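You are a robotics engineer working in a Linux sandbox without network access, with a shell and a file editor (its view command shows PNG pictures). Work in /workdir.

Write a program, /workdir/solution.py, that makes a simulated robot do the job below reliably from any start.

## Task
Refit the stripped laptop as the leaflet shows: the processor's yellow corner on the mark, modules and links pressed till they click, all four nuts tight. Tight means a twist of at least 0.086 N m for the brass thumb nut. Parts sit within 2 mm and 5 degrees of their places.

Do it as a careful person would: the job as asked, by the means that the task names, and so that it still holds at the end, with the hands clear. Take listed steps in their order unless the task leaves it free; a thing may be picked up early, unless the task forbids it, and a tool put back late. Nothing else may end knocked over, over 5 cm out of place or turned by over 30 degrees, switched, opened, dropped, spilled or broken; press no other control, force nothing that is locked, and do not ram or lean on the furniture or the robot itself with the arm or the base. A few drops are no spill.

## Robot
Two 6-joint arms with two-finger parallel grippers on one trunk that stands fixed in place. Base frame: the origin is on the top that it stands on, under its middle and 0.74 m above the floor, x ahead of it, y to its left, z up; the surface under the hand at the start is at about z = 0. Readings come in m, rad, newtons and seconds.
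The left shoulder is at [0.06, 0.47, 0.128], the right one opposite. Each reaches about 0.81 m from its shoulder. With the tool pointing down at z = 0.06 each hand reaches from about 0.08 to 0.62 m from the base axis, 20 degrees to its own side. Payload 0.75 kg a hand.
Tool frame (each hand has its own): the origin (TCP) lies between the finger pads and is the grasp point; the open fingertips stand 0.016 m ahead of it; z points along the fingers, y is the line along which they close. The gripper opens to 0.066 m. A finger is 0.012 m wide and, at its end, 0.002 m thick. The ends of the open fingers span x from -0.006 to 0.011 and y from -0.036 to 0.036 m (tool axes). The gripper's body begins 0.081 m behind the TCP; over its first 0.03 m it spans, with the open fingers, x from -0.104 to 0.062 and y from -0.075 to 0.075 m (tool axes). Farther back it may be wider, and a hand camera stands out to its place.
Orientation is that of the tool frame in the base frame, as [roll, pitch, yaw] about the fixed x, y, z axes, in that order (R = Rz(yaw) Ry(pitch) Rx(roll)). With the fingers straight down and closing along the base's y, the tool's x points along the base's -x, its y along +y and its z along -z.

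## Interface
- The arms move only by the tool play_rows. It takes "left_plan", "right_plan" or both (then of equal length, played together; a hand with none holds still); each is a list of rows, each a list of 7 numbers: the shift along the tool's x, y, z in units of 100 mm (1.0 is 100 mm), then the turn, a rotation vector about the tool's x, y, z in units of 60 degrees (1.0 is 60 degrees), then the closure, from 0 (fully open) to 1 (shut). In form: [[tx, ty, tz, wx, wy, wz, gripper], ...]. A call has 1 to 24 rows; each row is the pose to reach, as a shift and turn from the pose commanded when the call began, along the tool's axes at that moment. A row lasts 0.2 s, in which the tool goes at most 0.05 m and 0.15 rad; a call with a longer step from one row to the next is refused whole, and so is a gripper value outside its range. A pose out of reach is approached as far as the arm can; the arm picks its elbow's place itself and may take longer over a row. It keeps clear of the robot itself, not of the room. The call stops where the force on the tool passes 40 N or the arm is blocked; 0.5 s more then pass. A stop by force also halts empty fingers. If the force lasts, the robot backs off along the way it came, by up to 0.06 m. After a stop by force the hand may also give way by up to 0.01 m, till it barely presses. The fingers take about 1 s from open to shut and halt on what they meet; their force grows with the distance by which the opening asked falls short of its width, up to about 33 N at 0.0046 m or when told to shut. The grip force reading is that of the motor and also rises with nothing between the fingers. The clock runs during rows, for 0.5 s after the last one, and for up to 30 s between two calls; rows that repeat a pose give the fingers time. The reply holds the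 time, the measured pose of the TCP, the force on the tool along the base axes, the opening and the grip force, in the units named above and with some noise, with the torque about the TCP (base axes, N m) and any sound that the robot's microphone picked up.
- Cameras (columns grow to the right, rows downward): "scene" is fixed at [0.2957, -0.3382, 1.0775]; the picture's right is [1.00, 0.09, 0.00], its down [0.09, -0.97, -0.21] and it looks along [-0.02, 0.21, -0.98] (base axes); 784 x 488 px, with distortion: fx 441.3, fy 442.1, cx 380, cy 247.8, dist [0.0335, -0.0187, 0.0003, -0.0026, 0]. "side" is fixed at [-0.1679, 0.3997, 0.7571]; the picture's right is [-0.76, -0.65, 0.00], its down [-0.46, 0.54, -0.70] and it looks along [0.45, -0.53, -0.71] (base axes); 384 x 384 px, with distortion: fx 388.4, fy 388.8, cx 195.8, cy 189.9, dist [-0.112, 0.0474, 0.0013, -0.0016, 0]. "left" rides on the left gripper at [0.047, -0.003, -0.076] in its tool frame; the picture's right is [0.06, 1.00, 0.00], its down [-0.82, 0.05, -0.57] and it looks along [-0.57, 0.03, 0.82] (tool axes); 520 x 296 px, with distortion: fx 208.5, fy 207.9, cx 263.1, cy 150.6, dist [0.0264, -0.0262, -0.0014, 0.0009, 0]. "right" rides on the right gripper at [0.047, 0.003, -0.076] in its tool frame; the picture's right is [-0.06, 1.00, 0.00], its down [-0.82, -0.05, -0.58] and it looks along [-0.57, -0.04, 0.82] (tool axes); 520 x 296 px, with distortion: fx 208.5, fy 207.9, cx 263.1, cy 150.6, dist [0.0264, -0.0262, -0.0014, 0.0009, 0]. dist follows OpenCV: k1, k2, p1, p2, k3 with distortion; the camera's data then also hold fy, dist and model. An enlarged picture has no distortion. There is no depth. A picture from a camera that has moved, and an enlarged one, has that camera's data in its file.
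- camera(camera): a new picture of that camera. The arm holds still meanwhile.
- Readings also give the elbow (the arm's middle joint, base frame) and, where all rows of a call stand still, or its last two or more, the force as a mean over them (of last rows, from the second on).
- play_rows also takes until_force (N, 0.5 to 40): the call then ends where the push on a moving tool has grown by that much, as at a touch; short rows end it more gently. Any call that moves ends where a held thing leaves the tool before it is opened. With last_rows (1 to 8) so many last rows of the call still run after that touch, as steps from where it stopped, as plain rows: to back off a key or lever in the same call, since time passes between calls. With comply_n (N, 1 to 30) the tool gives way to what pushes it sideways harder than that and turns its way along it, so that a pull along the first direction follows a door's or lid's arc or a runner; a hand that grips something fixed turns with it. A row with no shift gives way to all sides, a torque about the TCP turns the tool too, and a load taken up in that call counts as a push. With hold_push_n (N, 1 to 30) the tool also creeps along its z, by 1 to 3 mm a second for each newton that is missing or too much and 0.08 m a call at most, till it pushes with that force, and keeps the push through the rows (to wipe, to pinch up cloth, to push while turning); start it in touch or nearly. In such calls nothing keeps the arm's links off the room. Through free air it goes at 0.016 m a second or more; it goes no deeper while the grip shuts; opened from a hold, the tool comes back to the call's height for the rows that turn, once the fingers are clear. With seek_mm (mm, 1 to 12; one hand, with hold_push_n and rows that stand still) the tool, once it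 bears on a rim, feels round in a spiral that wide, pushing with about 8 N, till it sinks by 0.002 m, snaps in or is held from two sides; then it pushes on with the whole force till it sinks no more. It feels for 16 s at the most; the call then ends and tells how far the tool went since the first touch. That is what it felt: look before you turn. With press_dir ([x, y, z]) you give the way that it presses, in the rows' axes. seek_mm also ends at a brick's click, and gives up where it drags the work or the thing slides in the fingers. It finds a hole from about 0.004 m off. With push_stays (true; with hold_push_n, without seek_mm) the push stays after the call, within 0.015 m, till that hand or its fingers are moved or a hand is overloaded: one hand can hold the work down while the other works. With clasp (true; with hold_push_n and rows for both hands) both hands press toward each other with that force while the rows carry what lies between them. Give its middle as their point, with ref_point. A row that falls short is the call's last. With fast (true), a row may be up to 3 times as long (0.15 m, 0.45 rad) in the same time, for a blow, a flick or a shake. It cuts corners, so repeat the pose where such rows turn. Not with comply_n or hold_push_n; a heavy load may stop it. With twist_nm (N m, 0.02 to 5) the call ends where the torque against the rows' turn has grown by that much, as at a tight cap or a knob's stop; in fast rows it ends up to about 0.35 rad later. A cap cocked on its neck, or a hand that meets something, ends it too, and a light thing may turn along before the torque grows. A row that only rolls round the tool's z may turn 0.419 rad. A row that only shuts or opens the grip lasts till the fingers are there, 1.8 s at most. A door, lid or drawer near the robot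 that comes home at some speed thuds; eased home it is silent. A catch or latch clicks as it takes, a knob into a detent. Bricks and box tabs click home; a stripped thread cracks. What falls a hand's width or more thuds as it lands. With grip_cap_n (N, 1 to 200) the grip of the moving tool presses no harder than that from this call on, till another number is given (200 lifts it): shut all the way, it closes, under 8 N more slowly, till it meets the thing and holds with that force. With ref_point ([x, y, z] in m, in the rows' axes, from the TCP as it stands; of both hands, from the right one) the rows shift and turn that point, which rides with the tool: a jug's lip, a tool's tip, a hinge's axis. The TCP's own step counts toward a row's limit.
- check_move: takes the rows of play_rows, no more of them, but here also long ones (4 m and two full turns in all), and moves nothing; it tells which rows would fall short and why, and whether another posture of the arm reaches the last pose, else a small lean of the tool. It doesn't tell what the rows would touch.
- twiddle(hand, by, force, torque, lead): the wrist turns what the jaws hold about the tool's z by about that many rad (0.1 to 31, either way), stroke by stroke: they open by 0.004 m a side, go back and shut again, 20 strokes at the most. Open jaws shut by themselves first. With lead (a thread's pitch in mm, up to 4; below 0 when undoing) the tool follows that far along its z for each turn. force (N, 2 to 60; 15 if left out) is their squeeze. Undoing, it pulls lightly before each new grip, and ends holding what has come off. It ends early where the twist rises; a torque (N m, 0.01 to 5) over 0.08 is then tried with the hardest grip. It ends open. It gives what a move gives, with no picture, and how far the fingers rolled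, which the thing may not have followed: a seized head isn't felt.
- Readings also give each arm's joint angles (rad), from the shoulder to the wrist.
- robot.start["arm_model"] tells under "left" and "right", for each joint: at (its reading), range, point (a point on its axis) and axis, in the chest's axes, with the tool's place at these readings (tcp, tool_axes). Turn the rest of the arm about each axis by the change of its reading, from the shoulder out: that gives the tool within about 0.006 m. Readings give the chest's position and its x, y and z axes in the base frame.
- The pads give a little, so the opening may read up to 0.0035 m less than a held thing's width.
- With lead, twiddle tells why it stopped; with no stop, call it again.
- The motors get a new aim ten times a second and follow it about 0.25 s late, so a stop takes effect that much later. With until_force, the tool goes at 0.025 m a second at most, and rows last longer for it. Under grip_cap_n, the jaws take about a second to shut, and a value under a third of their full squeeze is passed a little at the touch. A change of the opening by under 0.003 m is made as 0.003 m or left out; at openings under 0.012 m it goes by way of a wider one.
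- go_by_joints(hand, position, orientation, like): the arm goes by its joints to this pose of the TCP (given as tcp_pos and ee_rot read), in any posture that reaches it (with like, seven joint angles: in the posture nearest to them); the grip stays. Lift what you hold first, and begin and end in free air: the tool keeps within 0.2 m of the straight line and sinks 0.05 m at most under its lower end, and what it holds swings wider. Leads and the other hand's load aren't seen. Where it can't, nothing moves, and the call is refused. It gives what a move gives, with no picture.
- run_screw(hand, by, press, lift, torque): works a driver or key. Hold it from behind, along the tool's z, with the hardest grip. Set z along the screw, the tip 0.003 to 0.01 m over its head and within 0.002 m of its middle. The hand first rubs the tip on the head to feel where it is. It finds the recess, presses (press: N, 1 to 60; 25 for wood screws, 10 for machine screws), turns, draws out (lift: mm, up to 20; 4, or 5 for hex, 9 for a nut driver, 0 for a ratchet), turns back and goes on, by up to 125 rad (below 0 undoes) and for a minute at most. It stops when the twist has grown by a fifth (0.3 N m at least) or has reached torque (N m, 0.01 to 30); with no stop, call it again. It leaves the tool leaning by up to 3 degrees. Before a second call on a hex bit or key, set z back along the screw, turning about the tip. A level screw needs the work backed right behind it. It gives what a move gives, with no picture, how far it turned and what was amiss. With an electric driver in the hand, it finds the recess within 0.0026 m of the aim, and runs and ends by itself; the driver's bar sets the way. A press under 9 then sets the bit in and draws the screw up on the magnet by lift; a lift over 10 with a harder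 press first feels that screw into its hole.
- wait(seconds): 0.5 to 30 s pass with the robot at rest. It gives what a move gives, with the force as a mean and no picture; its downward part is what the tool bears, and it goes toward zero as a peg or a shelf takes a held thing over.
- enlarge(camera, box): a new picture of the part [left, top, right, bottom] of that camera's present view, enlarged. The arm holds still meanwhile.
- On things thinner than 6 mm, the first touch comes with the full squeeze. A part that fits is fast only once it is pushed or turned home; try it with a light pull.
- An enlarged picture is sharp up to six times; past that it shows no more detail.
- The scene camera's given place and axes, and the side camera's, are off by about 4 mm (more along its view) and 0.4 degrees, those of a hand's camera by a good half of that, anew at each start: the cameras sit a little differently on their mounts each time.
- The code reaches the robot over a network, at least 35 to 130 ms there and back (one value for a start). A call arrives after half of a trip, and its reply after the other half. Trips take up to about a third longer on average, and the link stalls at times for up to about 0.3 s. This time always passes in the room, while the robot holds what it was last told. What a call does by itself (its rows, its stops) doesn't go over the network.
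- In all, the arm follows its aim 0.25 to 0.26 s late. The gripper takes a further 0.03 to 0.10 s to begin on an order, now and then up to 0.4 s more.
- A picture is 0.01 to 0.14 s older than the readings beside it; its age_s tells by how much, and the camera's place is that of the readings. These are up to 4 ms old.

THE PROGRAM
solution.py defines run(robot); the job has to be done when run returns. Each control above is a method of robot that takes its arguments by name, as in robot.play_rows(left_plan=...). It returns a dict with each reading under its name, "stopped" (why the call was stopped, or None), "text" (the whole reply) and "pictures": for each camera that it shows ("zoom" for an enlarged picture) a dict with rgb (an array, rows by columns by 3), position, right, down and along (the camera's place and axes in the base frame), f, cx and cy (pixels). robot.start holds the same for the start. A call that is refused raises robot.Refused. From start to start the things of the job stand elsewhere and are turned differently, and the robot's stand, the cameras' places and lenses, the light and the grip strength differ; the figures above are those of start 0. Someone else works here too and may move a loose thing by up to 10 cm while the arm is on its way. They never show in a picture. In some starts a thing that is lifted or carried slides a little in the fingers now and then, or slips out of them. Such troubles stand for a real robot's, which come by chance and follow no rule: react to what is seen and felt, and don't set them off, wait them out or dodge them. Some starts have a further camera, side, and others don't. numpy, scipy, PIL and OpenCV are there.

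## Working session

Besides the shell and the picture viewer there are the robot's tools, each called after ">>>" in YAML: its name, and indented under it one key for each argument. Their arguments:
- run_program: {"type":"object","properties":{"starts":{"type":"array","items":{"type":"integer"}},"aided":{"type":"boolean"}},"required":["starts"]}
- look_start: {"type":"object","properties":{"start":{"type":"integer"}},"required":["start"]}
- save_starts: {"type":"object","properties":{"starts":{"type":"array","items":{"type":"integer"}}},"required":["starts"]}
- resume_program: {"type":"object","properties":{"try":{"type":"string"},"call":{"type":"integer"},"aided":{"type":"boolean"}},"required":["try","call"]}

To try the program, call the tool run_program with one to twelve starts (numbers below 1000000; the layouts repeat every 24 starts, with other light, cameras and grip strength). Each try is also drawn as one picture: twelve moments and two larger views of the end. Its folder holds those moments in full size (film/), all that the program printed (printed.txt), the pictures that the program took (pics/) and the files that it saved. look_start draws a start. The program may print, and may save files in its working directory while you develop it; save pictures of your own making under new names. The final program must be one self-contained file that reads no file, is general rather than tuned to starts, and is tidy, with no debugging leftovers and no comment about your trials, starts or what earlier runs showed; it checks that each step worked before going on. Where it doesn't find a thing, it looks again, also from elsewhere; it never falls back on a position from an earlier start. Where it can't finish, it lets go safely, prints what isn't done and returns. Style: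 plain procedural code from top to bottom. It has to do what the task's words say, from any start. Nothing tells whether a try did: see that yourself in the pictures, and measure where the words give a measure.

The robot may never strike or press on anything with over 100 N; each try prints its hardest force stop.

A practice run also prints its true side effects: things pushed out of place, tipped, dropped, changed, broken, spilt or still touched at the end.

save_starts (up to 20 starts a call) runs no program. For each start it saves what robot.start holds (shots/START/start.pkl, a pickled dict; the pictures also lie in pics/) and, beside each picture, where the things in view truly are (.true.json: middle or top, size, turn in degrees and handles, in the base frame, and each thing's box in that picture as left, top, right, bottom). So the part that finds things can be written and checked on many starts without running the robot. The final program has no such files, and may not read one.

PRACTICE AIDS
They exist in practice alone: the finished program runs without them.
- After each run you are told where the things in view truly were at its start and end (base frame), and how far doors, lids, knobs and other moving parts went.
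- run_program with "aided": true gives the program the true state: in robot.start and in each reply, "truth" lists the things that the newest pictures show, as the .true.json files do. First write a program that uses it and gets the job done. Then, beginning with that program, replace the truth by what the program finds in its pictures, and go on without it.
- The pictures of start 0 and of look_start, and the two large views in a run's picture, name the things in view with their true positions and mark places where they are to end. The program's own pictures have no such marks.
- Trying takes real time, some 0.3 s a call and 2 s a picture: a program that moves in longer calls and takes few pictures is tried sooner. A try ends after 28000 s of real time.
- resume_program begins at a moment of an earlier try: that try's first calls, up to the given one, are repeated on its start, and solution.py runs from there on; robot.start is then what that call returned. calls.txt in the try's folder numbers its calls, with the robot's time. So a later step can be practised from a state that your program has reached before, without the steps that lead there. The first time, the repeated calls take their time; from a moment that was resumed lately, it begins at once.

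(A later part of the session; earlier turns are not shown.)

```bash
cd /workdir && cat src/e_planning.py src/b_models.py
```

```text
# ------------------------------------------------------------------ choosing how to hold things and where to go

LEANS = np.radians([0, 10, -10, 20, -20, 28, -28, 35, -35])
SAFE_HEIGHT = 0.052


def relief(cell, without=None):
    """The height in mm of all that is known to lie about, on a millimetre grid round the laptop."""
    standing = [(cell["mat"], cell["laptop"]), (cell["bench"], cell["laptop"])] + cell["rests"]
    standing += [(thing["kind"]["model"], thing["pose"]) for thing in cell["loose"] if thing is not without]
    tops = []
    for model, place in standing:
        points = carry(inverse(cell["laptop"]) @ place, model["walls"][:, 0]) / MM
        tops += [points[first:last] for first, last in model["runs"]]
    heights = np.zeros((1500, 1500), np.uint8)
    for top in sorted(tops, key=lambda top: top[:, 2].max()):
        fill(heights, top[None, :, :2] + 750, round(top[:, 2].max()))
    return cv2.dilate(heights, np.ones((3, 3), np.uint8))


def clearance(cell, heights, points):
    """How far the points are above what lies under them."""
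    points = carry(inverse(cell["laptop"]), points)
    column, row = np.clip(points[:, :2] / MM + 750.5, 0, 1499).astype(int).T
    return points[:, 2] - heights[row, column] * MM


def both_fingers(tool, opening):
    right = FINGERTIP + [0, opening / 2, 0]
    return carry(tool, np.r_[right, right * [1, -1, 1]])


def room_behind(cell, points):
    """How far the points are from the leaflet, which leans back behind the mat, and from the wall beyond it."""
    u, v, z = carry(inverse(cell["laptop"]), points).T
    leaflet = np.maximum(0.87 * (0.218 + 0.57 * z - v), np.maximum(np.abs(u) - 0.255, z - 0.28))
    return np.minimum(leaflet, 0.41 - v).min()


def strain(cell, arm, tool):
    """How awkward a pose is for the arm: 0 at ease, and infinite where it cannot or must not go."""
    q, body = readings_for(arm, tool), carry(tool, GRIPPER_BODY)
    margins = np.array([(q[2] - 0.62) / 0.45, (3.0 - q[2]) / 0.2, (1.17 - q[1]) / 0.08,
                        (76 * DEG + arm["side"] * q[0]) / (7 * DEG), (2.3 - abs(q[3])) / 0.8,
                        (q[4] - 0.35) / 0.4, (2.15 - q[4]) / 0.12, (2.9 - abs(q[5])) / 0.5,
                        (norm(tool[:2, 3] - arm["shoulder"][:2]) - 0.115) / 0.09,
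                        (np.linalg.norm(body[:, :2], axis=1).min() - 0.04) / 0.04,
                        (room_behind(cell, body) - 0.008) / 0.02])
    return np.inf if margins.min() < 0 else float((np.maximum(1 - margins, 0) ** 2).sum())


def hold_for(kind, grip, flip, lean):
    """The tool's pose in the part's frame. A leaning finger has its lowest corner near the point of the grip."""
    u, v, tip, _, along_u, _ = grip
    slant = np.clip(lean / (20 * DEG), -1, 1)
    middle = 0.0 if kind["round"] and lean == 0 else 2.4 - 4.1 * slant
    tip += (5.1 - 4.1 * abs(slant)) * abs(np.sin(lean))
    facing = pose(np.array([u, v, tip]) * MM, [0, 0, flip + along_u * np.pi / 2])
    return facing @ DOWN @ about(1, lean) @ pose(np.array([-middle, 0, -16]) * MM)


def roomiest(cell, heights, tool, width, spares):
    """The widest of the openings that lets the fingertips in as low as any, and how far they are from touching."""
    openings = [min(width + spare * MM, WIDEST) for spare in spares]
    rooms = [min(clearance(cell, heights, both_fingers(tool, (each + width) / 2)).min(),
                 clearance(cell, heights, both_fingers(tool, each)).min(), 0.002) for each in openings]
    best = int(np.argmax(np.array(rooms) > max(rooms) - 0.3 * MM))
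    return openings[best], rooms[best]


def cost_at(cell, arm, heights, place, hold, width):
    """What speaks against having the part at place in this hold, with the opening that suits there."""
    tool = place @ hold
    cost = strain(cell, arm, tool) + strain(cell, arm, raised(tool, 0.03))
    if cost == np.inf or clearance(cell, heights, carry(tool, GRIPPER_BODY[:-1])).min() < 0.008:
        return np.inf, WIDEST, 0.0
    opening, room = roomiest(cell, heights, tool, width, (16, 11, 7))
    return cost + 40 * max(0.0, width + 0.011 - opening), opening, room


def ways_to_take(cell, thing, place, heights):
    """Every hold in which a hand can take the thing from this place, the easiest first."""
    kind, ways = thing["kind"], []
    flips = np.arange(0, 360, 15 if kind["round"] else 180) * DEG
    for arm in cell["arms"]:
        for rank, grip in enumerate(kind["grips"]):
            for lean in LEANS[5:] if kind["toppled"] else LEANS:
                for flip in flips:
                    hold, width = hold_for(kind, grip, flip, lean), grip[5] * MM
                    cost, opening, room = cost_at(cell, arm, heights, place, hold, width)
                    if cost < np.inf:
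                        lift = np.clip(1.2 * MM - room, 0, (grip[3] - grip[2]) * MM)
                        cost += 0.3 * rank + 2 * lean ** 2 - 0.3 * lean + 150 * lift + 1000 * max(0.0, -room - lift)
                        ways.append({"arm": arm, "hold": raised(hold, lift), "width": width, "opening": opening,
                                     "lean": lean, "cost": cost + 0.15 * np.abs(readings_for(arm, place @ hold) - arm["q"]).max()})
    return sorted(ways, key=lambda way: way["cost"])


def best_goal(cell, way, goals, heights):
    """Of the (pose, cost) goals, the one that is best reached in this hold: its whole cost and its pose."""
    best = np.inf, None
    for goal, extra in goals:
        if extra < best[0]:
            cost, _, room = cost_at(cell, way["arm"], heights, goal, way["hold"], way["width"])
            cost += extra + 1500 * max(0.0, -room - 1.5 * MM)
            best = (cost, goal) if cost < best[0] else best
    return best


def best_way(cell, thing, place, goals, heights, upright=False, checked=False):
    """The easiest way to bring the thing from place to one of the goals in one hold, or None."""
    best = {"cost": np.inf}
    ways = [way for way in ways_to_take(cell, thing, place, heights) if not upright or way["lean"] == 0]
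    for way in ways[:40]:
        if way["cost"] < best["cost"]:
            cost, goal = best_goal(cell, way, goals, heights)
            if way["cost"] + cost < best["cost"] and (not checked or can_reach(cell, way["arm"], place @ way["hold"])):
                best = dict(way, cost=way["cost"] + cost, goal=goal)
    return best if best["cost"] < np.inf else None


def can_reach(cell, arm, tool):
    """Ask the robot whether the arm gets to this pose without meeting its own body."""
    way = [tool_at(arm, arm["q"])]
    for stage in (raised(tool, 0.06), tool):
        q = way_between(arm, joints_at(arm, way[-1]), readings_for(arm, stage))
        way += [tool_at(arm, q[k]) for k in np.linspace(0, len(q) - 1, 6).astype(int)[1:]]
    rows = [row_between(tool_at(arm, arm["q"] + arm["lead"]), each, arm["closure"]) for each in way[1:]]
    answer = cell["robot"].check_move(**{arm["hand"] + "_plan": rows})
    return not any(f"{len(rows)}" in str(why).split("(")[0] for key, why in answer.items() if "fall short" in key)


def spun(kind, place):
    """The poses that are as good as place: for a round thing, any turn of it."""
    return [place @ about(2, turn) for turn in np.arange(0, 360, 20 if kind["round"] else 360) * DEG]


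def landings(cell, thing, heights):
    """Places in the battery's bay, or on the battery once that is in, where the thing can be set down for a new hold."""
    kind, places = thing["kind"], []
    for u in (0, -35, 35, -65, 65):
        for turn in np.arange(0, 1 if kind["round"] else 360, 45) * DEG:
            place = cell["laptop"] @ pose([u * MM, -70 * MM, 0], [0, 0, turn])
            under = -clearance(cell, heights, carry(place, kind["model"]["points"] * [1.3, 1.15, 0]))
            if np.ptp(under) < 0.5 * MM:
                places.append(raised(place, under.max()))
    return places


def plan(cell, thing, seat):
    """How to take the thing: straight to its seat where one hold serves for both, else to a landing on the way."""
    kind, heights = thing["kind"], relief(cell, thing)
    if kind["toppled"]:
        tipped = [each @ pose([0, 0, 8.5 * MM], [0, np.pi / 3, 0]) @ pose([0, 0, -7.5 * MM], [0, 0, flip])
                  for each in landings(cell, thing, heights) for flip in (0, np.pi)]
        way = best_way(cell, thing, thing["pose"], [(each, 0.0) for each in tipped], heights, False, True)
        return way and dict(way, final=False)
    seats = [(each, 0.0) for each in spun(kind, seat)]
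    direct = best_way(cell, thing, thing["pose"], seats, heights, kind["round"], True)
    if direct and direct["cost"] < 3.5:
        return dict(direct, final=True)
    stages = []
    for place in landings(cell, thing, heights):
        onward = best_way(cell, thing, place, seats, heights, kind["round"])
        if onward:
            stages += [(each, onward["cost"] + 2.5) for each in spun(kind, place)]
    relay = best_way(cell, thing, thing["pose"], sorted(stages, key=by_score), heights, False, True)
    if direct and (not relay or direct["cost"] < relay["cost"]):
        return dict(direct, final=True)
    return relay and dict(relay, final=False)


def outline_of(arm, tool):
    """Points of the gripper and of what it holds."""
    held = [corners(arm["held"]["kind"]["model"], tool @ inverse(arm["hold"]))] if arm["held"] else []
    return np.vstack([carry(tool, GRIPPER_BODY), both_fingers(tool, arm["opening"])] + held)


def travel(cell, arm, tool):
    """Go to a pose over everything on the table, low, and clear of the leaflet. The other arm makes room."""
    for other in cell["arms"]:
        if other is not arm and other["busy"]:
            park(cell, other)
    arm["busy"] = True
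    here = true_tool(arm)
    if norm(gap(here, tool)[:3]) < 0.045 and norm((tool - here)[:2, 3]) < 0.022 and norm(gap(here, tool)[3:]) < 0.3:
        return move(cell, arm, tool, pace=0.015)
    routes = []
    for radius in (1.0, 0.44, 0.36):
        stops = [raised(end, max(0.0, SAFE_HEIGHT - outline_of(arm, end)[:, 2].min())) for end in (here, tool)]
        for k, end in enumerate(stops[:]):
            out = np.r_[end[:2, 3] - arm["shoulder"][:2], 0]
            stops.insert(k + 1, pose(-out * max(0.0, 1 - radius / norm(out))) @ end)
        joints = [readings_for(arm, stop) for stop in stops]
        passed = [outline_of(arm, true_tool(arm, q)) for a, b in zip(joints, joints[1:]) for q in way_between(arm, a, b)[::3]]
        extra = max(0.0, SAFE_HEIGHT - np.vstack(passed)[:, 2].min())
        routes.append(([raised(stop, extra) for stop in stops], min(room_behind(cell, np.vstack(passed)), 0.015)))
        if routes[-1][1] >= 0.015:
            break
    stops = max(routes, key=by_score)[0]
    return move(cell, arm, *stops) or move(cell, arm, tool, pace=0.015)


def park(cell, arm, outward=0.06):
    """Put the arm aside, out of the scene camera's and the other arm's way, with its command set to its readings."""
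    place = pose(arm["shoulder"] + [0.17, arm["side"] * outward, 0.12], [0, 0, np.arctan2(arm["side"] * outward, 0.17)])
    here = true_tool(arm)
    move(cell, arm, raised(here, max(0.0, 0.1 - here[2, 3])), place @ DOWN)
    arm["busy"] = outward < 0
    here = tool_at(arm, arm["q"])
    with suppress(cell["robot"].Refused):
        take_readings(arm, cell["robot"].go_by_joints(hand=arm["hand"], position=here[:3, 3].tolist(),
                                                     orientation=Rotation.from_matrix(here[:3, :3]).as_euler("xyz").tolist()))
        arm["lead"] = np.zeros(6)


# ------------------------------------------------------------------ what the things look like
# Lengths are in mm. u runs to the right and v away from the reader of the leaflet; a part's foot is at height 0.

GREY, DARK, BLACK, WHITE = (115, 116, 124), (58, 60, 64), (30, 30, 33), (200, 198, 195)
GREEN, RED, BLUE, YELLOW, COPPER = (38, 86, 62), (180, 52, 50), (45, 90, 160), (200, 165, 40), (145, 78, 38)
STEEL, BRASS = (140, 140, 150, 1), (180, 140, 50, 1)
FLOOR, BOARD, RIM, SOCKET, BOSS, NUT_FOOT, STUD_TIP = 17.0, 19.5, 21.9, 22.6, 26.6, 29.8, 36.6
SINK_STUDS, BATTERY_STUDS = [(33, 46), (-33, 46)], [(101, -70), (-101, -70)]


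def decal(outline, height, colour, layer=1):
    return outline, height + 0.02 * layer, height + 0.02 * layer, colour


def ear(u, v, radius, hole, foot, top, colour):
    return [(disc(u, v, radius), foot, top, colour), decal(disc(u, v, hole), top, STEEL)]


def socket(outline, foot, colour):
    return [(outline, foot, SOCKET, BLACK), decal(outline, SOCKET, colour)]


def mat_prisms():
    return [(box(0, 46, 860, 330, 8), 0, 8, WHITE)]


def laptop_prisms():
    outer, inner = box(0, 0, 329.8, 227.8, 8.5), box(0, 0, 324.1, 222.1, 5.8)
    board = [(84, 110), (-84, 110), (-84, 30), (-161, 30), (-161, -38), (-12, -38), (-12, -31), (96, -31), (96, 30),
             (84, 30)]
    prisms = [(outer, FLOOR, FLOOR, GREY), (np.r_[outer, outer[:1], inner[:1], inner[::-1]], FLOOR, RIM, DARK),
              (np.array(board), FLOOR, BOARD, GREEN), *socket(box(0, -23, 22, 12), BOARD, RED),
              *socket(box(89, 11, 12, 14), BOARD, YELLOW), *socket(box(120, -31, 30, 22), FLOOR, WHITE),
              *socket(box(0, 62, 37.5, 37.5), BOARD, WHITE)]
    for side in (-1, 1):
        prisms += [decal(disc(120 * side, 66, 27), FLOOR, DARK), decal(box(138 * side, -76, 34, 58, 3), FLOOR, DARK),
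                   *socket(box(40 * side, 11, 68, 30), BOARD, WHITE), *socket(box(-119, 19 * side - 4, 78, 22), BOARD, WHITE)]
        prisms += [(box(u * side, 44, 7.8, 7.8, 1), BOARD, 22.4, (85, 85, 88)) for u in (54, 66)]
    for u, v in SINK_STUDS + BATTERY_STUDS:
        prisms += [(disc(u, v, 4), BOARD if v > 0 else FLOOR, BOSS, STEEL), (disc(u, v, 1.8), BOSS, 35.0, STEEL)]
    return prisms


def laptop_shape(prisms):
    """The laptop's model, without the inner edge of its rim: that is lost in a shadow whose border looks like it."""
    model = shape(prisms, 1.5, (150, 155, 160))
    u, v, height = np.abs(model["points"].T) / MM
    keep = ~np.isclose(height, RIM) | (u > 162.5) | (v > 111.5)
    return dict(model, **{key: model[key][keep] for key in ("points", "ways", "faces", "drops")})


def speaker_prisms(side, mark):
    return [(box(0, 0, 33.7, 57.5, 2.6), 0, 12, DARK), decal(box(0, 26.5, 26, 2.8), 12, mark),
            decal(disc(0, -11.2, 14.6), 12, (85, 87, 82)), decal(disc(0, -11.2, 11.5), 12, (35, 35, 38, 1), 2),
            decal(disc(0, 16, 12.5, 8.8), 12, (35, 35, 38, 1)),
            *ear(8 * side, 33, 4.6, 2, 0, 3.1, mark), *ear(-21 * side, -24, 4.6, 2, 0, 3.1, mark)]


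def fan_prisms():
    return [(np.r_[[(28, 31), (-28, 31)], disc(0, 0, 28, start=180)], 0, 12, STEEL), decal(disc(0, 0, 20), 12, BLACK),
            *ear(27, -22, 5, 2, 0, 3.1, (42, 42, 45)), *ear(-27, -22, 5, 2, 0, 3.1, (42, 42, 45))]


def port_prisms():
    return [(box(0, 0, 58, 34, 1.5), 0, 2.6, (85, 48, 135)), (box(-24, 0, 9, 14), 2.6, 5.4, YELLOW),
            (box(19, 9, 19.8, 14.3), 2.6, 9.8, STEEL), (box(19, -9, 19.8, 14.3), 2.6, 9.8, STEEL),
            *ear(13, 21, 4.8, 2, 0, 2.62, BRASS), *ear(-19, -21, 4.8, 2, 0, 2.62, BRASS)]


def processor_prisms():
    corner = np.array([(0, 0), (7.4, 0), (0, 7.4)])
    return [(box(0, 0, 37.6, 37.6), 0, 1.3, GREEN), (box(0, 0, 29.9, 29.9, 2.5), 1.3, 4.3, STEEL),
            decal(corner - 18.4, 1.3, YELLOW), decal(corner - 14.05, 4.3, YELLOW)]


def sink_prisms():
    u = np.r_[22, np.linspace(32, 98, 13), 146]
    t = np.clip((u - 32) / 66, 0, 1)
    middle, slope = np.c_[u, 4 + 38 * t * t * (3 - 2 * t)], 38 * 6 * t * (1 - t) / 66
    aside = 4.5 * np.c_[-slope, np.ones(len(u))] / np.hypot(slope, 1)[:, None]
    pipe = np.r_[middle - aside, (middle + aside)[::-1]]
    prisms = [(box(0, 0, 44, 44, 2.8), 9.9, 12.3, COPPER), (box(0, 4, 43.6, 19.5, 2), 12.3, 18.6, (40, 41, 44)),
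              (pipe, 12.3, 15.8, COPPER), ((pipe * [-1, 1])[::-1], 12.3, 15.8, COPPER)]
    for side in (-1, 1):
        prisms += [(box(119.5 * side, 42.5, 47.5, 9.6), 0, 12.2, BLACK), (box(25 * side, -16, 6, 8), 9.9, 12.35, STEEL),
                   *ear(33 * side, -16, 6.5, 2.4, 9.9, 12.4, STEEL)]
    return prisms


def radio_prisms():
    return [(box(0, 0, 30, 22), 0, 1.2, GREEN), decal(box(13, 0, 3.4, 18.7), 1.2, BRASS),
            (box(-2.2, 0, 23.9, 20.9, 1.2), 1.2, 4.9, WHITE), decal(box(-2.2, -3.9, 7.9, 7.9), 4.9, (100, 100, 100))]


def drive_prisms():
    return [(box(0, 0, 78, 22), 0, 1.2, (38, 38, 40)), decal(box(37, 0, 3.3, 18.8), 1.2, BRASS),
            (box(-3, 0, 69.3, 22), 1.2, 8, (160, 92, 35)), decal(box(-3, 0, 44.1, 7.1), 8, WHITE)]


def memory_prisms():
    return [(box(0, 0, 68, 30), 0, 1.2, BLUE), decal(box(0, 13, 63, 3.4), 1.2, (130, 120, 110, 1)),
            (box(0, -2.3, 65.5, 24.8, 0.5), 1.2, 5.1, BLUE), decal(box(0, -2, 46, 11.1), 5.1, WHITE)]


def battery_prisms():
    prisms = [(box(0, 0, 183.2, 51.4, 1.8), 0, 13, (52, 52, 55)), decal(box(0, 0, 150.5, 40.3), 13, (175, 175, 172)),
              (box(0, 32, 22, 10), 1.6, 5.5, RED)]
    for side in (-1, 1):
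        prisms += [(box(94.5 * side, 0, 7, 9.8), 10.1, 12.9, (52, 52, 55)),
                   *ear(101 * side, 0, 6.5, 2.4, 10.1, 12.95, (52, 52, 55))]
    return prisms


def link_prisms(wide, deep, colour, letter, ink):
    """A link, with the letter O of its print, which tells its ends apart."""
    u, v, radius = letter
    return [(box(0, 0, wide, deep, 1.4), 0, 8, colour), decal(disc(u, v, radius), 8, ink),
            decal(disc(u, v, radius - 0.82), 8, colour, 2)]


def nut_prisms():
    return [(disc(0, 0, 7.5), 0, 9, BRASS), decal(disc(0, 0, 2.3), 9, (50, 45, 35))]


def fingertips(opening):
    """The outline of the fingers as the hand camera sees it, before a brighter ground, in the tool's frame."""
    right = np.array([(15.0, 20.4, -24), (7.1, 2.5, 16), (7.5, 0, 16), (-2.7, 0, 16), (-17.3, 4.1, -24), (-10, 30, -24)])
    right = right + [0, opening / MM / 2, 0]
    return shape([(box(0, 0, 2000, 2000) @ np.eye(2, 3) + [0, 0, 100], -0.01, -0.01, GREY), (right, 0, 0, BLACK),
                  (right[::-1] * [1, -1, 1], 0, 0, BLACK)], 0.4)


# Points in the tool's frame: what a finger hides from the hand camera, its tip, and the gripper's body.
FINGER_BULK = [MM * np.array([(-2.9, -0.2, 16.2), (7.8, -0.2, 16.2), (7.6, 2.7, 16.2), (-17.5, 3.7, -24), (15.5, 21, -24)]),
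               MM * np.array([(-17.5, 3.7, -24), (10, 10, -6), (7, 48, -8), (-2, 68, -14), (-36, 110, -62), (-33, 2, -60)])]
FINGERTIP = MM * np.array([(x + spread * up, y + 0.45 * up * (y > 0), 16 - up) for up in (0, 6, 14)
                           for x, spread in ((-2.7, -0.36), (2.5, 0), (7.5, 0.2)) for y in (0, 2.2)])
GRIPPER_BODY = MM * np.array([(-104, 30, -95), (-104, -30, -95), (-104, 30, -135), (-104, -30, -135), (20, 75, -81),
                              (20, -75, -81), (-20, 75, -81), (-20, -75, -81), (64, 20, -76), (64, -20, -76),
                              (64, 0, -110), (0, 0, 16)])


def kind_of(prisms, seats, grips, entry, alike=(180,), pivot=(0, 0, 0), clicks=False):
    """seats: (u, v, height) in the laptop. entry: how far above its seat the part meets its pins or guides.
    grips: (u, v, lowest and highest height of the fingertips, whether they close along u, width).
    alike: the turns about pivot after which it looks much the same."""
    return {"prisms": prisms, "model": shape(prisms, 0.6), "seats": seats, "grips": grips, "entry": entry * MM,
            "alike": np.radians(alike), "pivot": np.multiply(pivot, MM), "clicks": clicks}


def all_kinds():
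    speaker_grips = [(0, v, 4, 8, True, 33.7) for v in (0, -8, 10)]
    kinds = {
        "blue speaker": kind_of(speaker_prisms(-1, BLUE), [(-138, -76, FLOOR)], speaker_grips + [(4, 0, 6, 8, False, 57.5)], 8.3),
        "red speaker": kind_of(speaker_prisms(1, RED), [(138, -76, FLOOR)], speaker_grips + [(-4, 0, 6, 8, False, 57.5)], 8.3),
        "fan": kind_of(fan_prisms(), [(-120, 66, FLOOR), (120, 66, FLOOR)],
                       [(0, 6, 4, 8, True, 56), (0, 1.5, 6, 8, False, 59)], 8.3, (90, 180, 270)),
        "port board": kind_of(port_prisms(), [(129, 11, FLOOR)], [(24, 0, 3.8, 6, False, 32.3)], 8.3),
        "processor": kind_of(processor_prisms(), [(0, 62, SOCKET)],
                             [(0, 0, -1, -0.5, along_u, 37.6) for along_u in (True, False)], 3, (90, 180, 270)),
        "heat sink": kind_of(sink_prisms(), [(0, 62, FLOOR)], [(0, 4, 13.8, 15, False, 19.5)], 10, ()),
        "radio card": kind_of(radio_prisms(), [(120, -31, SOCKET)], [(-4, 0, 0.8, 2, False, 22)], 3, clicks=True),
        "drive": kind_of(drive_prisms(), [(-119, 15, SOCKET), (-119, -23, SOCKET)],
                         [(u, 0, 2.5, 4.5, False, 22) for u in (-2, -15, 12)], 3, clicks=True),
        "memory module": kind_of(memory_prisms(), [(-40, 11, SOCKET), (40, 11, SOCKET)],
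                                 [(u, 0, -1, -0.5, False, 30) for u in (0, -14, 14)], 3, clicks=True),
        "battery": kind_of(battery_prisms(), [(0, -70, FLOOR)], [(0, 0, 7, 9, False, 51.4)], 10),
        "red link": kind_of(link_prisms(22, 25, RED, (0, -4.2, 1.8), WHITE), [(0, -30, SOCKET)],
                            [(0, 0, 2.5, 4.5, True, 22), (0, 0, 2.5, 4.5, False, 25)], 3, (90, 180, 270), clicks=True),
        "yellow link": kind_of(link_prisms(28, 14, YELLOW, (-4.2, 0, 2.2), BLACK), [(96.5, 11, SOCKET)],
                               [(0, 0, 2.5, 4.5, False, 14), (0, 0, 2.5, 4.5, True, 28)], 3, clicks=True),
        "nut": kind_of(nut_prisms(), [(u, v, STUD_TIP) for u, v in SINK_STUDS + BATTERY_STUDS],
                       [(0, 0, 3, 5.5, False, 15)], 0, ()),
        "toppled nut": kind_of([decal(box(0, 0, 9, 15), 7.5, BRASS)], [], [(0, 0, 3.5, 5.5, False, 15)], 0, (90,))}
    for name, kind in kinds.items():
        kind.update(name=name.replace("toppled ", ""), round=name == "nut", toppled=name == "toppled nut")
    return kinds
```

```bash
cd /workdir && cat src/a_vision.py; cat dbg.sh dev/dbg.py
```

```text
from contextlib import suppress

import cv2
import numpy as np
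from scipy import fft
from scipy.spatial.transform import Rotation

MM = 0.001
DEG = np.pi / 180


# ------------------------------------------------------------------ poses

def pose(place=(0, 0, 0), turn=(0, 0, 0)):
    """A 4 x 4 pose from a place and a rotation vector or matrix."""
    out = np.eye(4)
    turn = np.asarray(turn, float)
    out[:3, :3] = turn if turn.ndim == 2 else cv2.Rodrigues(turn)[0]
    out[:3, 3] = place
    return out


def inverse(a):
    return pose(-a[:3, :3].T @ a[:3, 3], a[:3, :3].T)


def carry(a, points):
    return np.asarray(points, float) @ a[:3, :3].T + a[:3, 3]


def turn_of(a):
    return Rotation.from_matrix(a[:3, :3]).as_rotvec()


def gap(a, b):
    """Shift and turn that lead from pose a to pose b, in a's axes."""
    between = inverse(a) @ b
    return np.r_[between[:3, 3], turn_of(between)]


def heading(a):
    return np.arctan2(a[1, 0] - a[0, 1], a[0, 0] + a[1, 1])


def tilt_of(a):
    return np.arccos(np.clip(a[2, 2], -1, 1))


def norm(v):
    return float(np.linalg.norm(v))


# ------------------------------------------------------------------ shapes

def box(u, v, wide, deep, corner=0.0):
    """Outline of a rectangle, with round corners if asked."""
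    arc = np.linspace(0, np.pi / 2, 4) if corner else np.zeros(1)
    points = []
    for k, (a, b) in enumerate([(1, 1), (-1, 1), (-1, -1), (1, -1)]):
        middle = np.array([u + a * (wide / 2 - corner), v + b * (deep / 2 - corner)])
        points += [middle + corner * np.array([np.cos(t), np.sin(t)]) for t in arc + k * np.pi / 2]
    return np.array(points)


def disc(u, v, radius, deep=None, start=0, end=360):
    """Outline of a circle or ellipse, or a stretch of it."""
    t = np.radians(np.arange(start, min(end + 1, start + 360), 7.5))
    return np.c_[u + radius * np.cos(t), v + (deep or radius) * np.sin(t)]


def shape(prisms, spacing=1.0, ground=(135, 140, 150, 1)):
    """A model from (outline, foot, top, colour) prisms in mm, with points spaced along its edges.

    A colour with a fourth number is that of a shiny face or an unknown ground, which may look like anything."""
    walls, samples, colours = [], [], []
    for k, (outline, foot, top, colour) in enumerate(sorted(prisms, key=lambda p: p[2])):
        ring = np.pad(np.r_[outline, outline[:1]], [(0, 0), (0, 3 - len(outline[0]))]).astype(float)
        run = np.r_[0, np.cumsum(np.linalg.norm(np.diff(ring, axis=0), axis=1))]
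        count = max(6, round(run[-1] / spacing))
        along = (np.arange(count) + 0.5) * run[-1] / count
        side = np.searchsorted(run, along) - 1
        way = (ring[side + 1] - ring[side]) / (run[side + 1] - run[side])[:, None]
        spot = ring[side] + way * (along - run[side])[:, None]
        for level, face in [(top, 2 * k)] + [(foot, 2 * k + 1)] * int(top > foot):
            samples.append(np.c_[(spot + [0, 0, level]) * MM, way, np.full((count, 2), [face, (top - foot) * MM])])
        cuts = np.unique(np.r_[run[:-1], np.arange(0, run[-1] - 1, 20.0)])
        fine = np.array([np.interp(cuts, run, axis) for axis in ring.T]).T
        onward = np.roll(fine, -1, axis=0)
        walls.append(np.stack([fine + [0, 0, top], onward + [0, 0, top], onward + [0, 0, foot], fine + [0, 0, foot]], 1))
        colours += [colour, [0.55 * c for c in colour]]
    colours.append(ground)
    samples, ends, walls = np.vstack(samples), np.cumsum([len(wall) for wall in walls]), np.vstack(walls) * MM
    return {"walls": walls, "runs": list(zip(np.r_[0, ends[:-1]], ends)), "low": walls.min(axis=(0, 1)),
            "high": walls.max(axis=(0, 1)), "points": samples[:, :3], "ways": samples[:, 3:6],
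            "faces": samples[:, 6].astype(int), "drops": samples[:, 7:], "colours": np.array([c[:3] for c in colours], float),
            "shiny": np.array([len(c) > 3 for c in colours])}


# ------------------------------------------------------------------ pictures

def as_view(picture):
    """A picture without distortion, with its camera's pose."""
    axes = np.array([picture["right"], picture["down"], picture["along"]], float).T
    return {"rgb": np.asarray(picture["rgb"], np.float32), "f": float(picture["f"]),
            "centre": np.array([picture["cx"], picture["cy"]], float) - 0.5,
            "pose": pose(picture["position"], Rotation.from_matrix(axes).as_matrix())}


def shrunk(view, times):
    if times <= 1:
        return view
    rgb = view["rgb"][:view["rgb"].shape[0] // times * times, :view["rgb"].shape[1] // times * times]
    rgb = cv2.resize(rgb, None, fx=1 / times, fy=1 / times, interpolation=cv2.INTER_AREA)
    return dict(view, rgb=rgb, f=view["f"] / times, centre=(view["centre"] + 0.5) / times - 0.5)


def pixels(view, seen):
    """Pixels of points given in the camera's frame."""
    return seen[..., :2] / np.maximum(seen[..., 2:], 0.004) * view["f"] + view["centre"]


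def project(view, points):
    return pixels(view, carry(inverse(view["pose"]), points))


def sample(image, where, outside=0):
    where = np.asarray(where, np.float32)
    return cv2.remap(image, where[..., 0], where[..., 1], cv2.INTER_LINEAR, borderValue=outside)


def fill(canvas, outlines, value):
    cv2.fillPoly(canvas, (outlines * 16 + 0.5).astype(np.int32), value, shift=4)


def paint(view, model, place, canvas=None, value=None):
    """Which face of the model each pixel shows (-1: none); with value, its silhouette in that value."""
    if canvas is None:
        canvas = np.full(view["rgb"].shape[:2], -1, np.int16)
    seen = carry(inverse(view["pose"]) @ place, model["walls"])
    walls = np.clip(pixels(view, seen), -8000, 8000)
    along, drop = walls[:, 1] - walls[:, 0], walls[:, 3] - walls[:, 0]
    facing = along[:, 0] * drop[:, 1] > along[:, 1] * drop[:, 0]
    shown = (seen[:, 0, 2] > 0.004) & (walls.max(axis=1) > -200).all(axis=1)
    for k, (first, last) in enumerate(model["runs"]):
        if shown[first:last].any():
            if facing[first:last].any():
                fill(canvas, walls[first:last][facing[first:last]], 2 * k + 1 if value is None else value)
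            fill(canvas, walls[None, first:last, 0], 2 * k if value is None else value)
    return canvas


def hidden_pixels(view, covers):
    """Where the fingers, or the given (model, pose) pairs, are in the way."""
    hidden = np.zeros(view["rgb"].shape[:2], np.int16)
    for other, other_place in covers:
        paint(view, other, other_place, hidden, 1)
    for points in view.get("blind", ()):
        fill(hidden, cv2.convexHull(pixels(view, points).astype(np.float32))[None, :, 0], 1)
    return cv2.dilate(hidden, np.ones((7, 7), np.uint8)) > 0


def visible_edges(view, model, place, covers):
    """The model's edge points that the view should show, with the faces on both sides of each."""
    faces = paint(view, model, place)
    faces[hidden_pixels(view, covers)] = -2
    seen_from = inverse(view["pose"]) @ place
    seen = carry(seen_from, model["points"])
    spot = pixels(view, seen)
    way = pixels(view, seen + 1e-4 * model["ways"] @ seen_from[:3, :3].T) - spot
    out = np.c_[-way[:, 1], way[:, 0]] / (np.linalg.norm(way, axis=1, keepdims=True) + 1e-12)
    keep = np.flatnonzero((seen[:, 2] > 0.02) & (spot > 4).all(axis=1)
                          & (spot < np.array(faces.shape[::-1]) - 5).all(axis=1))

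    def face_at(offset):
        at = np.round(spot[keep] + offset * out[keep]).astype(int)
        return faces[at[:, 1], at[:, 0]]

    own = model["faces"][keep]
    top = own - own % 2
    wall = np.einsum("mi,mi->m", pixels(view, seen - model["drops"] * seen_from[:3, 2]) - spot, out)[keep]
    inner, outer, beyond = face_at(-1.7), face_at(1.7), face_at(3.0)
    good = np.where(own == top, (wall < 0.3) | (wall > 3), wall >= 0.3) & ((inner == own) | (inner == top))
    good &= (outer != own) & (outer != top) & (outer != -2) & (beyond != -2)
    return keep[good], spot[keep[good]], out[keep[good]], inner[good], outer[good]


def edge_matches(view, model, place, covers, reach):
    """For each visible edge point: where across the edge the picture has steps, and how well each suits."""
    index, spot, out, inner, outer = visible_edges(view, model, place, covers)
    colours = np.log(model["colours"] + 12)
    step = colours[inner] - colours[outer]
    size = np.linalg.norm(step, axis=1)
    known = ~model["shiny"][inner] & ~model["shiny"][outer]
    use = np.flatnonzero(~known | (size > 0.3))
    use = use[np.linspace(0, len(use) - 1, min(len(use), 900)).astype(int)]
    if len(use) < 6:
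        return None
    index, spot, out, inner, outer, step, size, known = [a[use] for a in (index, spot, out, inner, outer, step, size, known)]
    offsets = np.arange(-reach - 2, reach + 2.1, 0.5)
    line = spot[:, None] + offsets[None, :, None] * out[:, None]
    aside = np.c_[-out[:, 1], out[:, 0]][:, None]
    profile = sum(sample(view["rgb"], line + k * aside) for k in (-1, 0, 1)) / 3
    inside = ((line >= 0) & (line <= np.array(view["rgb"].shape[1::-1]) - 1)).all(axis=2)
    slope = np.linalg.norm(profile[:, 1:-3] + profile[:, :-4] - profile[:, 3:-1] - profile[:, 4:], axis=2)
    before, here, after = slope[:, 1:-3], slope[:, 2:-2], slope[:, 3:-1]
    peak = (here > before) & (here >= after) & inside[:, :-8] & inside[:, 8:]
    shift = offsets[4:-4] + 0.25 * (after - before) / np.maximum(2 * here - before - after, 1e-6) * peak
    found = np.log(profile[:, :-8] + 12) - np.log(profile[:, 8:] + 12)
    strength = np.linalg.norm(found, axis=2)
    agree = np.einsum("mlc,mc->ml", found, step / (size[:, None] + 1e-9)) / (strength + 1e-9)
    wanted = np.where(known, np.clip(0.45 * size, 0.15, 1.0), 0.35)[:, None]
    suits = np.clip(strength / wanted - 0.25, 0, 1) * np.where(known[:, None], np.clip(agree, 0, 1) ** 3, 0.8) * peak
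    weight = np.where(inner % 2 == 1, 0.3, np.where(outer == inner + 1, 0.5, 1.0))
    return {"view": view, "index": index, "points": model["points"][index], "spot": spot, "out": out,
            "shift": shift, "suits": suits, "weight": weight}


def edge_terms(match, place, spread):
    """Residuals in pixels, their weights and their derivatives by a shift and turn in the model's axes."""
    view = match["view"]
    seen_from = inverse(view["pose"]) @ place
    seen = carry(seen_from, match["points"])
    moved = np.einsum("mi,mi->m", pixels(view, seen) - match["spot"], match["out"])
    off = match["shift"] - moved[:, None]
    score = match["suits"] / (1 + (off / spread) ** 2) ** 2
    best = (np.arange(len(off)), score.argmax(axis=1))
    pull = np.c_[match["out"], -np.einsum("mi,mi->m", match["out"], seen[:, :2]) / seen[:, 2]] * view["f"] / seen[:, 2:]
    pull = pull @ seen_from[:3, :3]
    return off[best], score[best] * match["weight"], np.c_[pull, np.cross(match["points"], pull)]


def fit(views, model, guess, doubt, search, covers=(), prior=None):
    """Fit the model's edges to the views.

    doubt: how far the pose may be from prior (else from guess), as shifts and turns in the model's axes,
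    or as their covariance.
    search: how far (m) an edge may lie from where the guess puts it.
    Returns the pose, the share of the edges that were found, and the pose's information matrix."""
    place, prior = guess, guess if prior is None else prior
    stiffness = np.linalg.inv(doubt if np.ndim(doubt) == 2 else np.diag(np.square(doubt)))
    share, knowledge = 0.0, np.zeros((6, 6))
    for reach_m in [search / 2.2 ** k for k in range(4) if search / 2.2 ** k > 0.5 * MM] + [0.0, 0.0]:
        matches = []
        for view in views:
            distance = max(0.08, min(view["pose"][2, 3] / 0.8, norm(view["pose"][:3, 3] - place[:3, 3])))
            reach = max(2.5, reach_m * view["f"] / distance)
            times = int(np.ceil(reach / 9))
            match = edge_matches(shrunk(view, times), model, place, covers, np.ceil(reach / times))
            if match:
                matches.append((match, reach / times))
        if not matches:
            return guess, 0.0, np.zeros((6, 6))
        for narrowing in (1.0, 0.7, 0.5, 0.35, 0.25, 0.25):
            knowledge, drive, hits, total = np.zeros((6, 6)), np.zeros(6), 0.0, 0.0
            for match, reach in matches:
                spread = max(0.8, reach * narrowing)
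                off, weight, slope = edge_terms(match, place, spread)
                hits += (np.minimum(2 * weight, match["weight"])).sum()
                total += match["weight"].sum()
                weight = weight / spread ** 2 * min(1.0, 300 / len(off))
                knowledge += slope.T @ (slope * weight[:, None])
                drive += slope.T @ (off * weight)
            change = np.linalg.solve(knowledge + stiffness, drive + stiffness @ gap(place, prior))
            place = place @ pose(change[:3], change[3:])
            share = hits / (total + 10)
    return place, share, knowledge


def plan_view(view, middle, reach, grain):
    """The view as seen on the level plane through middle, up to reach (x, y) from it, at grain metres a pixel."""
    half = np.ceil(np.asarray(reach) / grain).astype(int)
    eye = view["pose"][:3, 3]
    plan = {"pose": pose(eye, np.diag([1.0, -1.0, -1.0])), "f": (eye[2] - middle[2]) / grain,
            "centre": half + (eye[:2] - middle[:2]) * [1, -1] / grain}
    columns, rows = np.meshgrid(np.arange(-half[0], half[0] + 1), np.arange(-half[1], half[1] + 1))
    plan["ground"] = middle + np.stack([columns, -rows, 0 * rows], axis=-1) * grain
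    source = shrunk(view, int(grain * view["f"] / norm(eye - middle)))
    where = project(source, plan["ground"])
    plan["rgb"] = sample(source["rgb"], where)
    plan["shown"] = ((where > 0) & (where < np.array(source["rgb"].shape[1::-1]) - 1)).all(axis=2)
    return plan


def tints(rgb):
    """Two hue channels and a weak brightness channel."""
    red, green, blue = np.moveaxis(np.log(np.asarray(rgb, np.float32) + 15), -1, 0)
    return np.stack([red - green, blue - green, (red + green + blue) * 0.17], axis=-1)


def ridges(rgb):
    """The direction of edges as a doubled angle, with a strength that saturates."""
    logs = np.log(rgb + 15)
    across, down = cv2.Sobel(logs, -1, 1, 0, scale=1 / 4), cv2.Sobel(logs, -1, 0, 1, scale=1 / 4)
    doubled = np.stack([(across ** 2 - down ** 2).sum(axis=2), 2 * (across * down).sum(axis=2)], axis=-1)
    return doubled / (np.linalg.norm(doubled, axis=2, keepdims=True) + 0.12)


def likely_places(view, model, rest, reach, turns, count, fineness):
    """Poses near rest, turned about the vertical, at which the view looks like the model; the likeliest first."""
    size = model["high"] - model["low"]
    grain = max(norm(size[:2]) / fineness, 0.7 * MM)
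    corners = carry(pose(turn=rest[:3, :3]), [model["low"], model["high"]])
    middle = rest[:3, 3] + [0, 0, corners[:, 2].max()]
    half = int(0.5 * (norm(size) + 2 * norm((model["high"] + model["low"])[:2] / 2)) / grain) + 2
    plan = plan_view(view, middle, np.asarray(reach) * np.ones(2) + half * grain, grain)
    if not plan["shown"].any():
        return []
    shown = cv2.erode(plan["shown"].astype(np.uint8), np.ones((3, 3), np.uint8))[..., None]
    tint, padded = tints(plan["rgb"]), [fft.next_fast_len(length, True) for length in shown.shape[:2]]
    spectrum = fft.rfft2(np.dstack([ridges(plan["rgb"]) * shown, tint, (tint ** 2).sum(axis=2)]), padded, (0, 1))
    offset = plan["centre"] - np.array(shown.shape[1::-1]) // 2 + half
    stamp = {"pose": plan["pose"], "f": plan["f"] * 2, "centre": offset * 2 + 0.5, "rgb": np.zeros((4 * half + 2,) * 2)}
    palette = model["colours"].astype(np.float32)
    best, best_turn = -9.0, 0.0
    for turn in turns:
        faces = paint(stamp, model, pose(rest[:3, 3], Rotation.from_rotvec([0, 0, turn]).as_matrix() @ rest[:3, :3]))
        rgb = cv2.resize(palette[faces], None, fx=0.5, fy=0.5, interpolation=cv2.INTER_AREA)
        body = cv2.resize((faces >= 0).astype(np.float32), None, fx=0.5, fy=0.5, interpolation=cv2.INTER_AREA) ** 4
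        body = (body / body.sum())[..., None]
        outline, wanted = ridges(rgb), tints(rgb)
        template = np.dstack([outline / np.linalg.norm(outline, axis=2).sum(), -2 * wanted * body, body])
        product = np.add.reduceat(spectrum * fft.rfft2(template, padded, (0, 1)).conj(), [0, 2], axis=2)
        sums = fft.irfft2(product, padded, (0, 1))[:len(shown) - 2 * half, :shown.shape[1] - 2 * half]
        score = sums[..., 0] - 0.8 * np.sqrt(np.maximum(sums[..., 1] + (wanted ** 2 * body).sum(), 0) + 0.03)
        best, best_turn = np.maximum(score, best), np.where(score > best, turn, best_turn)
    best[shown[half:-half, half:-half, 0] == 0] = -9.0
    places = []
    while len(places) < count and best.max() > -0.3:
        row, column = np.unravel_index(best.argmax(), best.shape)
        turn = Rotation.from_rotvec([0, 0, best_turn[row, column]]).as_matrix()
        at = np.r_[plan["ground"][row + half, column + half, :2], rest[2, 3]]
        places.append((pose(at, turn @ rest[:3, :3]), float(best.max())))
        cv2.circle(best, (int(column), int(row)), max(2, int(0.7 * size[:2].min() / grain)), -9.0, -1)
    return places
#!/bin/bash
# usage: dbg.sh 'python lines appended'
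cat /workdir/src/[a-y]_*.py /workdir/dev/dbg.py > /workdir/solution.py; echo "$1" >> /workdir/solution.py; python -m py_compile /workdir/solution.py


# ================= development wrapper (never in the final file)
import time, pickle, os, traceback
from PIL import Image
np.set_printoptions(precision=1, suppress=True, linewidth=200)
_LOG = open("log.txt", "w"); _S = {"keys": set(), "n": 0, "t": 0.0, "truth": None, "depth": 0, "pic": 0, "cell": None}
_NAME = {'blue marked speaker':'blue speaker','red marked speaker':'red speaker','blower fan':'fan','purple port board':'port board','copper heat sink':'heat sink','solid state drive':'drive','flat battery':'battery','brass thumb nut':'nut'}
def log(*a):
    print(f"{_S['n']:4d} {_S['t']:6.0f}", " " * _S["depth"], *a, file=_LOG, flush=True)
def _p(T):
    L = inverse(_S["cell"]["laptop"]) @ T if _S["cell"] and "laptop" in _S["cell"] else T
    return f"[{L[0,3]/MM:.1f} {L[1,3]/MM:.1f} {L[2,3]/MM:.1f} h{heading(L)/DEG:.1f} t{tilt_of(L)/DEG:.1f}]"
def _g(g):
    return f"{g[:3]/MM}{g[3:]/DEG}"
class _Proxy:
    def __init__(s, r): s.r = r; s.start = r.start; s.Refused = r.Refused; _S["keys"] |= set(r.start)
    def __getattr__(s, name):
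        def call(**k):
            _S["n"] += 1
            rep = getattr(s.r, name)(**k)
            _S["t"] = rep.get("time", _S["t"]); _S["truth"] = rep.get("truth", _S["truth"]); _S["rep"] = rep
            odd = {key: v for key, v in rep.items() if key not in _S["keys"] and "mean" not in key and "joints allow" not in key and key not in ("truth", "stops so far", "every row is in reach")}
            if name == "twiddle": log("twiddle", k, rep["text"][:1500].replace("\n", " | "))
            elif rep.get("stopped") or (odd and name != "enlarge"): log("REPLY", name, rep.get("stopped"), str(odd)[:400])
            return rep
        return call
def _overlay(view, model, T, covers=()):
    im = view["rgb"].clip(0, 255).astype("u1").copy()
    m = edge_matches(view, model, T, covers, 3)
    if m is not None:
        off, w, _ = edge_terms(m, T, 0.8)
        for p, ww, w0 in zip(m["spot"], w, m["weight"]):
            cv2.circle(im, tuple(int(x) for x in p * 16), 10, (0, 255, 0) if ww > 0.4 * w0 else (255, 0, 255), -1, cv2.LINE_AA, 4)
    return im
def _save(tag, view, model=None, T=None, covers=(), **extra):
    _S["pic"] += 1; f = f"d{_S['pic']:03d}_{tag}"
    if SAVE:
        Image.fromarray(_overlay(view, model, T, covers) if model else view["rgb"].clip(0, 255).astype("u1")).save(f + ".jpg", quality=90)
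    if SAVE > 1:
        pickle.dump(dict(view={k: (v.clip(0, 255).astype("u1") if k == "rgb" else v) for k, v in view.items()}, T=T, **extra), open(f + ".pkl", "wb"))
    return f
def _wrap(name, after=None, before=None):
    if name not in globals(): return
    inner = globals()[name]
    def outer(*a, **k):
        pre = before(*a, **k) if before else None
        t0 = time.process_time(); _S["depth"] += 1; _S.setdefault("stack", []).append(name)
        try: r = inner(*a, **k)
        finally: _S["depth"] -= 1; _S["stack"].pop()
        if after:
            try: after(r, pre, time.process_time() - t0, *a, **k)
            except Exception: log("dbg error", traceback.format_exc()[-300:])
        return r
    globals()[name] = outer
def _kind(model):
    return next((n for n, k in _S["cell"]["kinds"].items() if k["model"] is model), "other").replace(" ", "")
def _truth(name, T):
    best = None
    for t in (_S["truth"] or {}).get("things", []) if isinstance(_S["truth"], dict) else (_S["truth"] or []):
        if _NAME.get(t["name"], t["name"]) == name:
            d = np.array(t["centre"]) - T[:3, 3]
            if best is None or norm(d) < norm(best[0]): best = d, t
    return "" if best is None else f"truth {np.array(best[1]['centre'])/MM} z{best[1].get('foot_top_z')} yaw {best[1].get('yaw')} tilt {best[1].get('tilt')}"
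def _a_match(r, pre, dt, views, model, guess, doubt, search, covers=(), prior=None):
    if not {"recognise", "sightings", "find_laptop"} & set(_S["stack"]):
        log("match", _kind(model), _p(r[0]), f"s{r[1]:.2f}", "d", _g(gap(guess, r[0])), _save(_kind(model), views[-1], model, r[0], covers, guess=guess))
def _a_rec(r, pre, dt, views, kind, guess, search, covers=()):
    if "sightings" not in _S["stack"]:
        log("recognise", _kind(kind["model"]), _p(r[0]), f"s{r[1]:.2f}", "d", _g(gap(guess, r[0])), _save("r" + _kind(kind["model"]), views[-1], kind["model"], r[0], covers, guess=guess))
def _b_learn(arm, view, *a, **k): return true_tool(arm, view["q"]) @ TIP
def _a_learn(r, pre, dt, arm, view, model, place=None, covers=()):
    T = true_tool(arm, view["q"]) if place is None else place
    share = fit([view], model, T, [1e-6] * 6, 0, covers)[1]
    log("learn", arm["hand"], r, f"share {share:.2f}", "tip moved", _g(gap(pre, true_tool(arm, view["q"]) @ TIP)), _save("learn", view, model, T, covers, cov=[(_kind(m), t) for m, t in covers], nprisms=len(_S["cell"]["prisms"]), errors=arm["errors"], hand=arm["hand"]))
def _a_plan(r, pre, dt, cell, thing, seat):
    log("plan", thing["kind"]["name"], _p(thing["pose"]), r and f"{r['arm']['hand']} lean {r['lean']/DEG:.0f} cost {r['cost']:.1f} final {r['final']} open {r['opening']/MM:.0f} hold {r['hold'][:3,3]/MM} goal {_p(r['goal'])}", f"{dt:.0f}s")
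def _tip(arm, target):
    return f"off {(true_tool(arm) @ TIP - target @ TIP)[:3, 3] / MM} rot {gap(target, true_tool(arm))[3:] / DEG} F {arm['force']}"
def _a_survey(r, pre, dt, cell, view, *a):
    log("survey", f"{dt:.0f}s", _save("survey", view))
    for t in cell["loose"][pre:]: log("   ", _kind(t["kind"]["model"]), _p(t["pose"]))
def _b_fit(cell, name, number):
    log("=====", name, number); _S["cell"] = cell
    _dump(cell)
def _dump(cell):
    pickle.dump({k: v for k, v in cell.items() if k != "robot"}, open(f"cell{_S['n']}.pkl", "wb"))
def _load(robot, path):
    cell = pickle.load(open("/workdir/runs/" + path, "rb")); cell["robot"] = robot; _S["cell"] = cell
    _S["n"] = int(path.split("cell")[1][:-4]); fresh = all_kinds()
    for name, kind in cell["kinds"].items(): kind.update(fresh[name])
    return cell
def _a_fit(r, pre, dt, cell, name, number):
    t = cell["fitted"][-1] if r else None
    log("RESULT", name, number, r, t and _p(t["pose"]), t and _truth(name, t["pose"]))
def _b_park(cell, *a, **k): _S["cell"] = cell
_wrap("park", lambda r, p, dt, cell, arm, *a, **k: log("park", arm["hand"]), _b_park)
_wrap("match", _a_match); _wrap("recognise", _a_rec); _wrap("sightings"); _wrap("learn", _a_learn, _b_learn); _wrap("plan", _a_plan)
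_wrap("find_laptop", lambda r, p, dt, cell: log("laptop", cell["laptop"][:3, 3] / MM, heading(cell["laptop"]) / DEG, f"{dt:.0f}s"))
_wrap("survey", _a_survey, lambda cell, *a: len(cell["loose"])); _wrap("fit_part", _a_fit, _b_fit)
_wrap("calibrate", lambda r, p, dt, cell, arm: log("calibrated", r, arm["errors"] * 1000))
def _b_target(cell, arm, target, *a, **k): _S["target"] = target; return _S["n"]
_wrap("steer", lambda r, p, dt, cell, arm, target, *a, **k: log("steer", r, _S["n"] - p, _tip(arm, target)), _b_target)
_wrap("lower", lambda r, p, dt, cell, arm, target, *a, **k: log("lower", _S["n"] - p, _tip(arm, target)), _b_target)
_FINE = open("fine.txt", "w"); _PLAYS = []
def _a_play(r, pre, dt, cell, arm, aims, *a, **k):
    _PLAYS.append((_S["n"], _S["t"], arm["hand"], list(_S["stack"]), pre[0], pre[1], np.array(aims), arm["q"], arm["force"], r))
    if {"steer", "lower", "push"} & set(_S["stack"]):
        print(_S["n"], _S["stack"][-1], arm["hand"][0], len(aims), _tip(arm, _S["target"]), "dcmd", (aims[-1] - pre[0] - pre[1]) * 1000, "dq", (arm["q"] - pre[0]) * 1000, "lead", arm["lead"] * 1000, file=_FINE, flush=True)
_wrap("play", _a_play, lambda cell, arm, *a, **k: (arm["q"], arm["lead"]))
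_wrap("push", lambda r, p, dt, cell, arm, force, *a, **k: log("push", force, r, _tip(arm, _S["target"]), cell["heard"]))
_wrap("travel", lambda r, p, dt, cell, arm, tool: log("travel", r, _tip(arm, tool)))
_wrap("set_opening", lambda r, p, dt, cell, arm, o, *a, **k: log("opening", f"{o/MM:.1f} -> {arm['opening']/MM:.1f} grip {_S['rep'].get(arm['hand'] + '_finger_force')}"))
for _n in ("spot", "take", "put", "inspect", "tighten", "thread_on"):
    _wrap(_n, lambda r, p, dt, *a, _n=_n, **k: log(_n, "->", r))
_wrap("roll", lambda r, p, dt, cell, arm, end, *a, **k: log("roll", end, r and r[:60], f"q6 {arm['q'][5]:.3f} twist {arm['twist']} tip", (inverse(cell["laptop"]) @ true_tool(arm) @ TIP)[:3, 3] / MM, "lead", arm["lead"] * 1000, "F", arm["force"], f"{arm['opening']/MM:.1f}"))
_wrap("move", lambda r, p, dt, cell, arm, *t, **k: _S["stack"][-1:] == ["thread_on"] and log("pull", _tip(arm, t[-1])))
_run = run
def run(robot):
    try: _run(_Proxy(robot))
    except BaseException:
        log(traceback.format_exc()); print("CRASH")
    finally: pickle.dump(_PLAYS, open("plays.pkl", "wb"))
    log("END")
START = int(os.getcwd().split("start")[-1].split("/")[0]) if "start" in os.getcwd() else -1
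SAVE = 2
```

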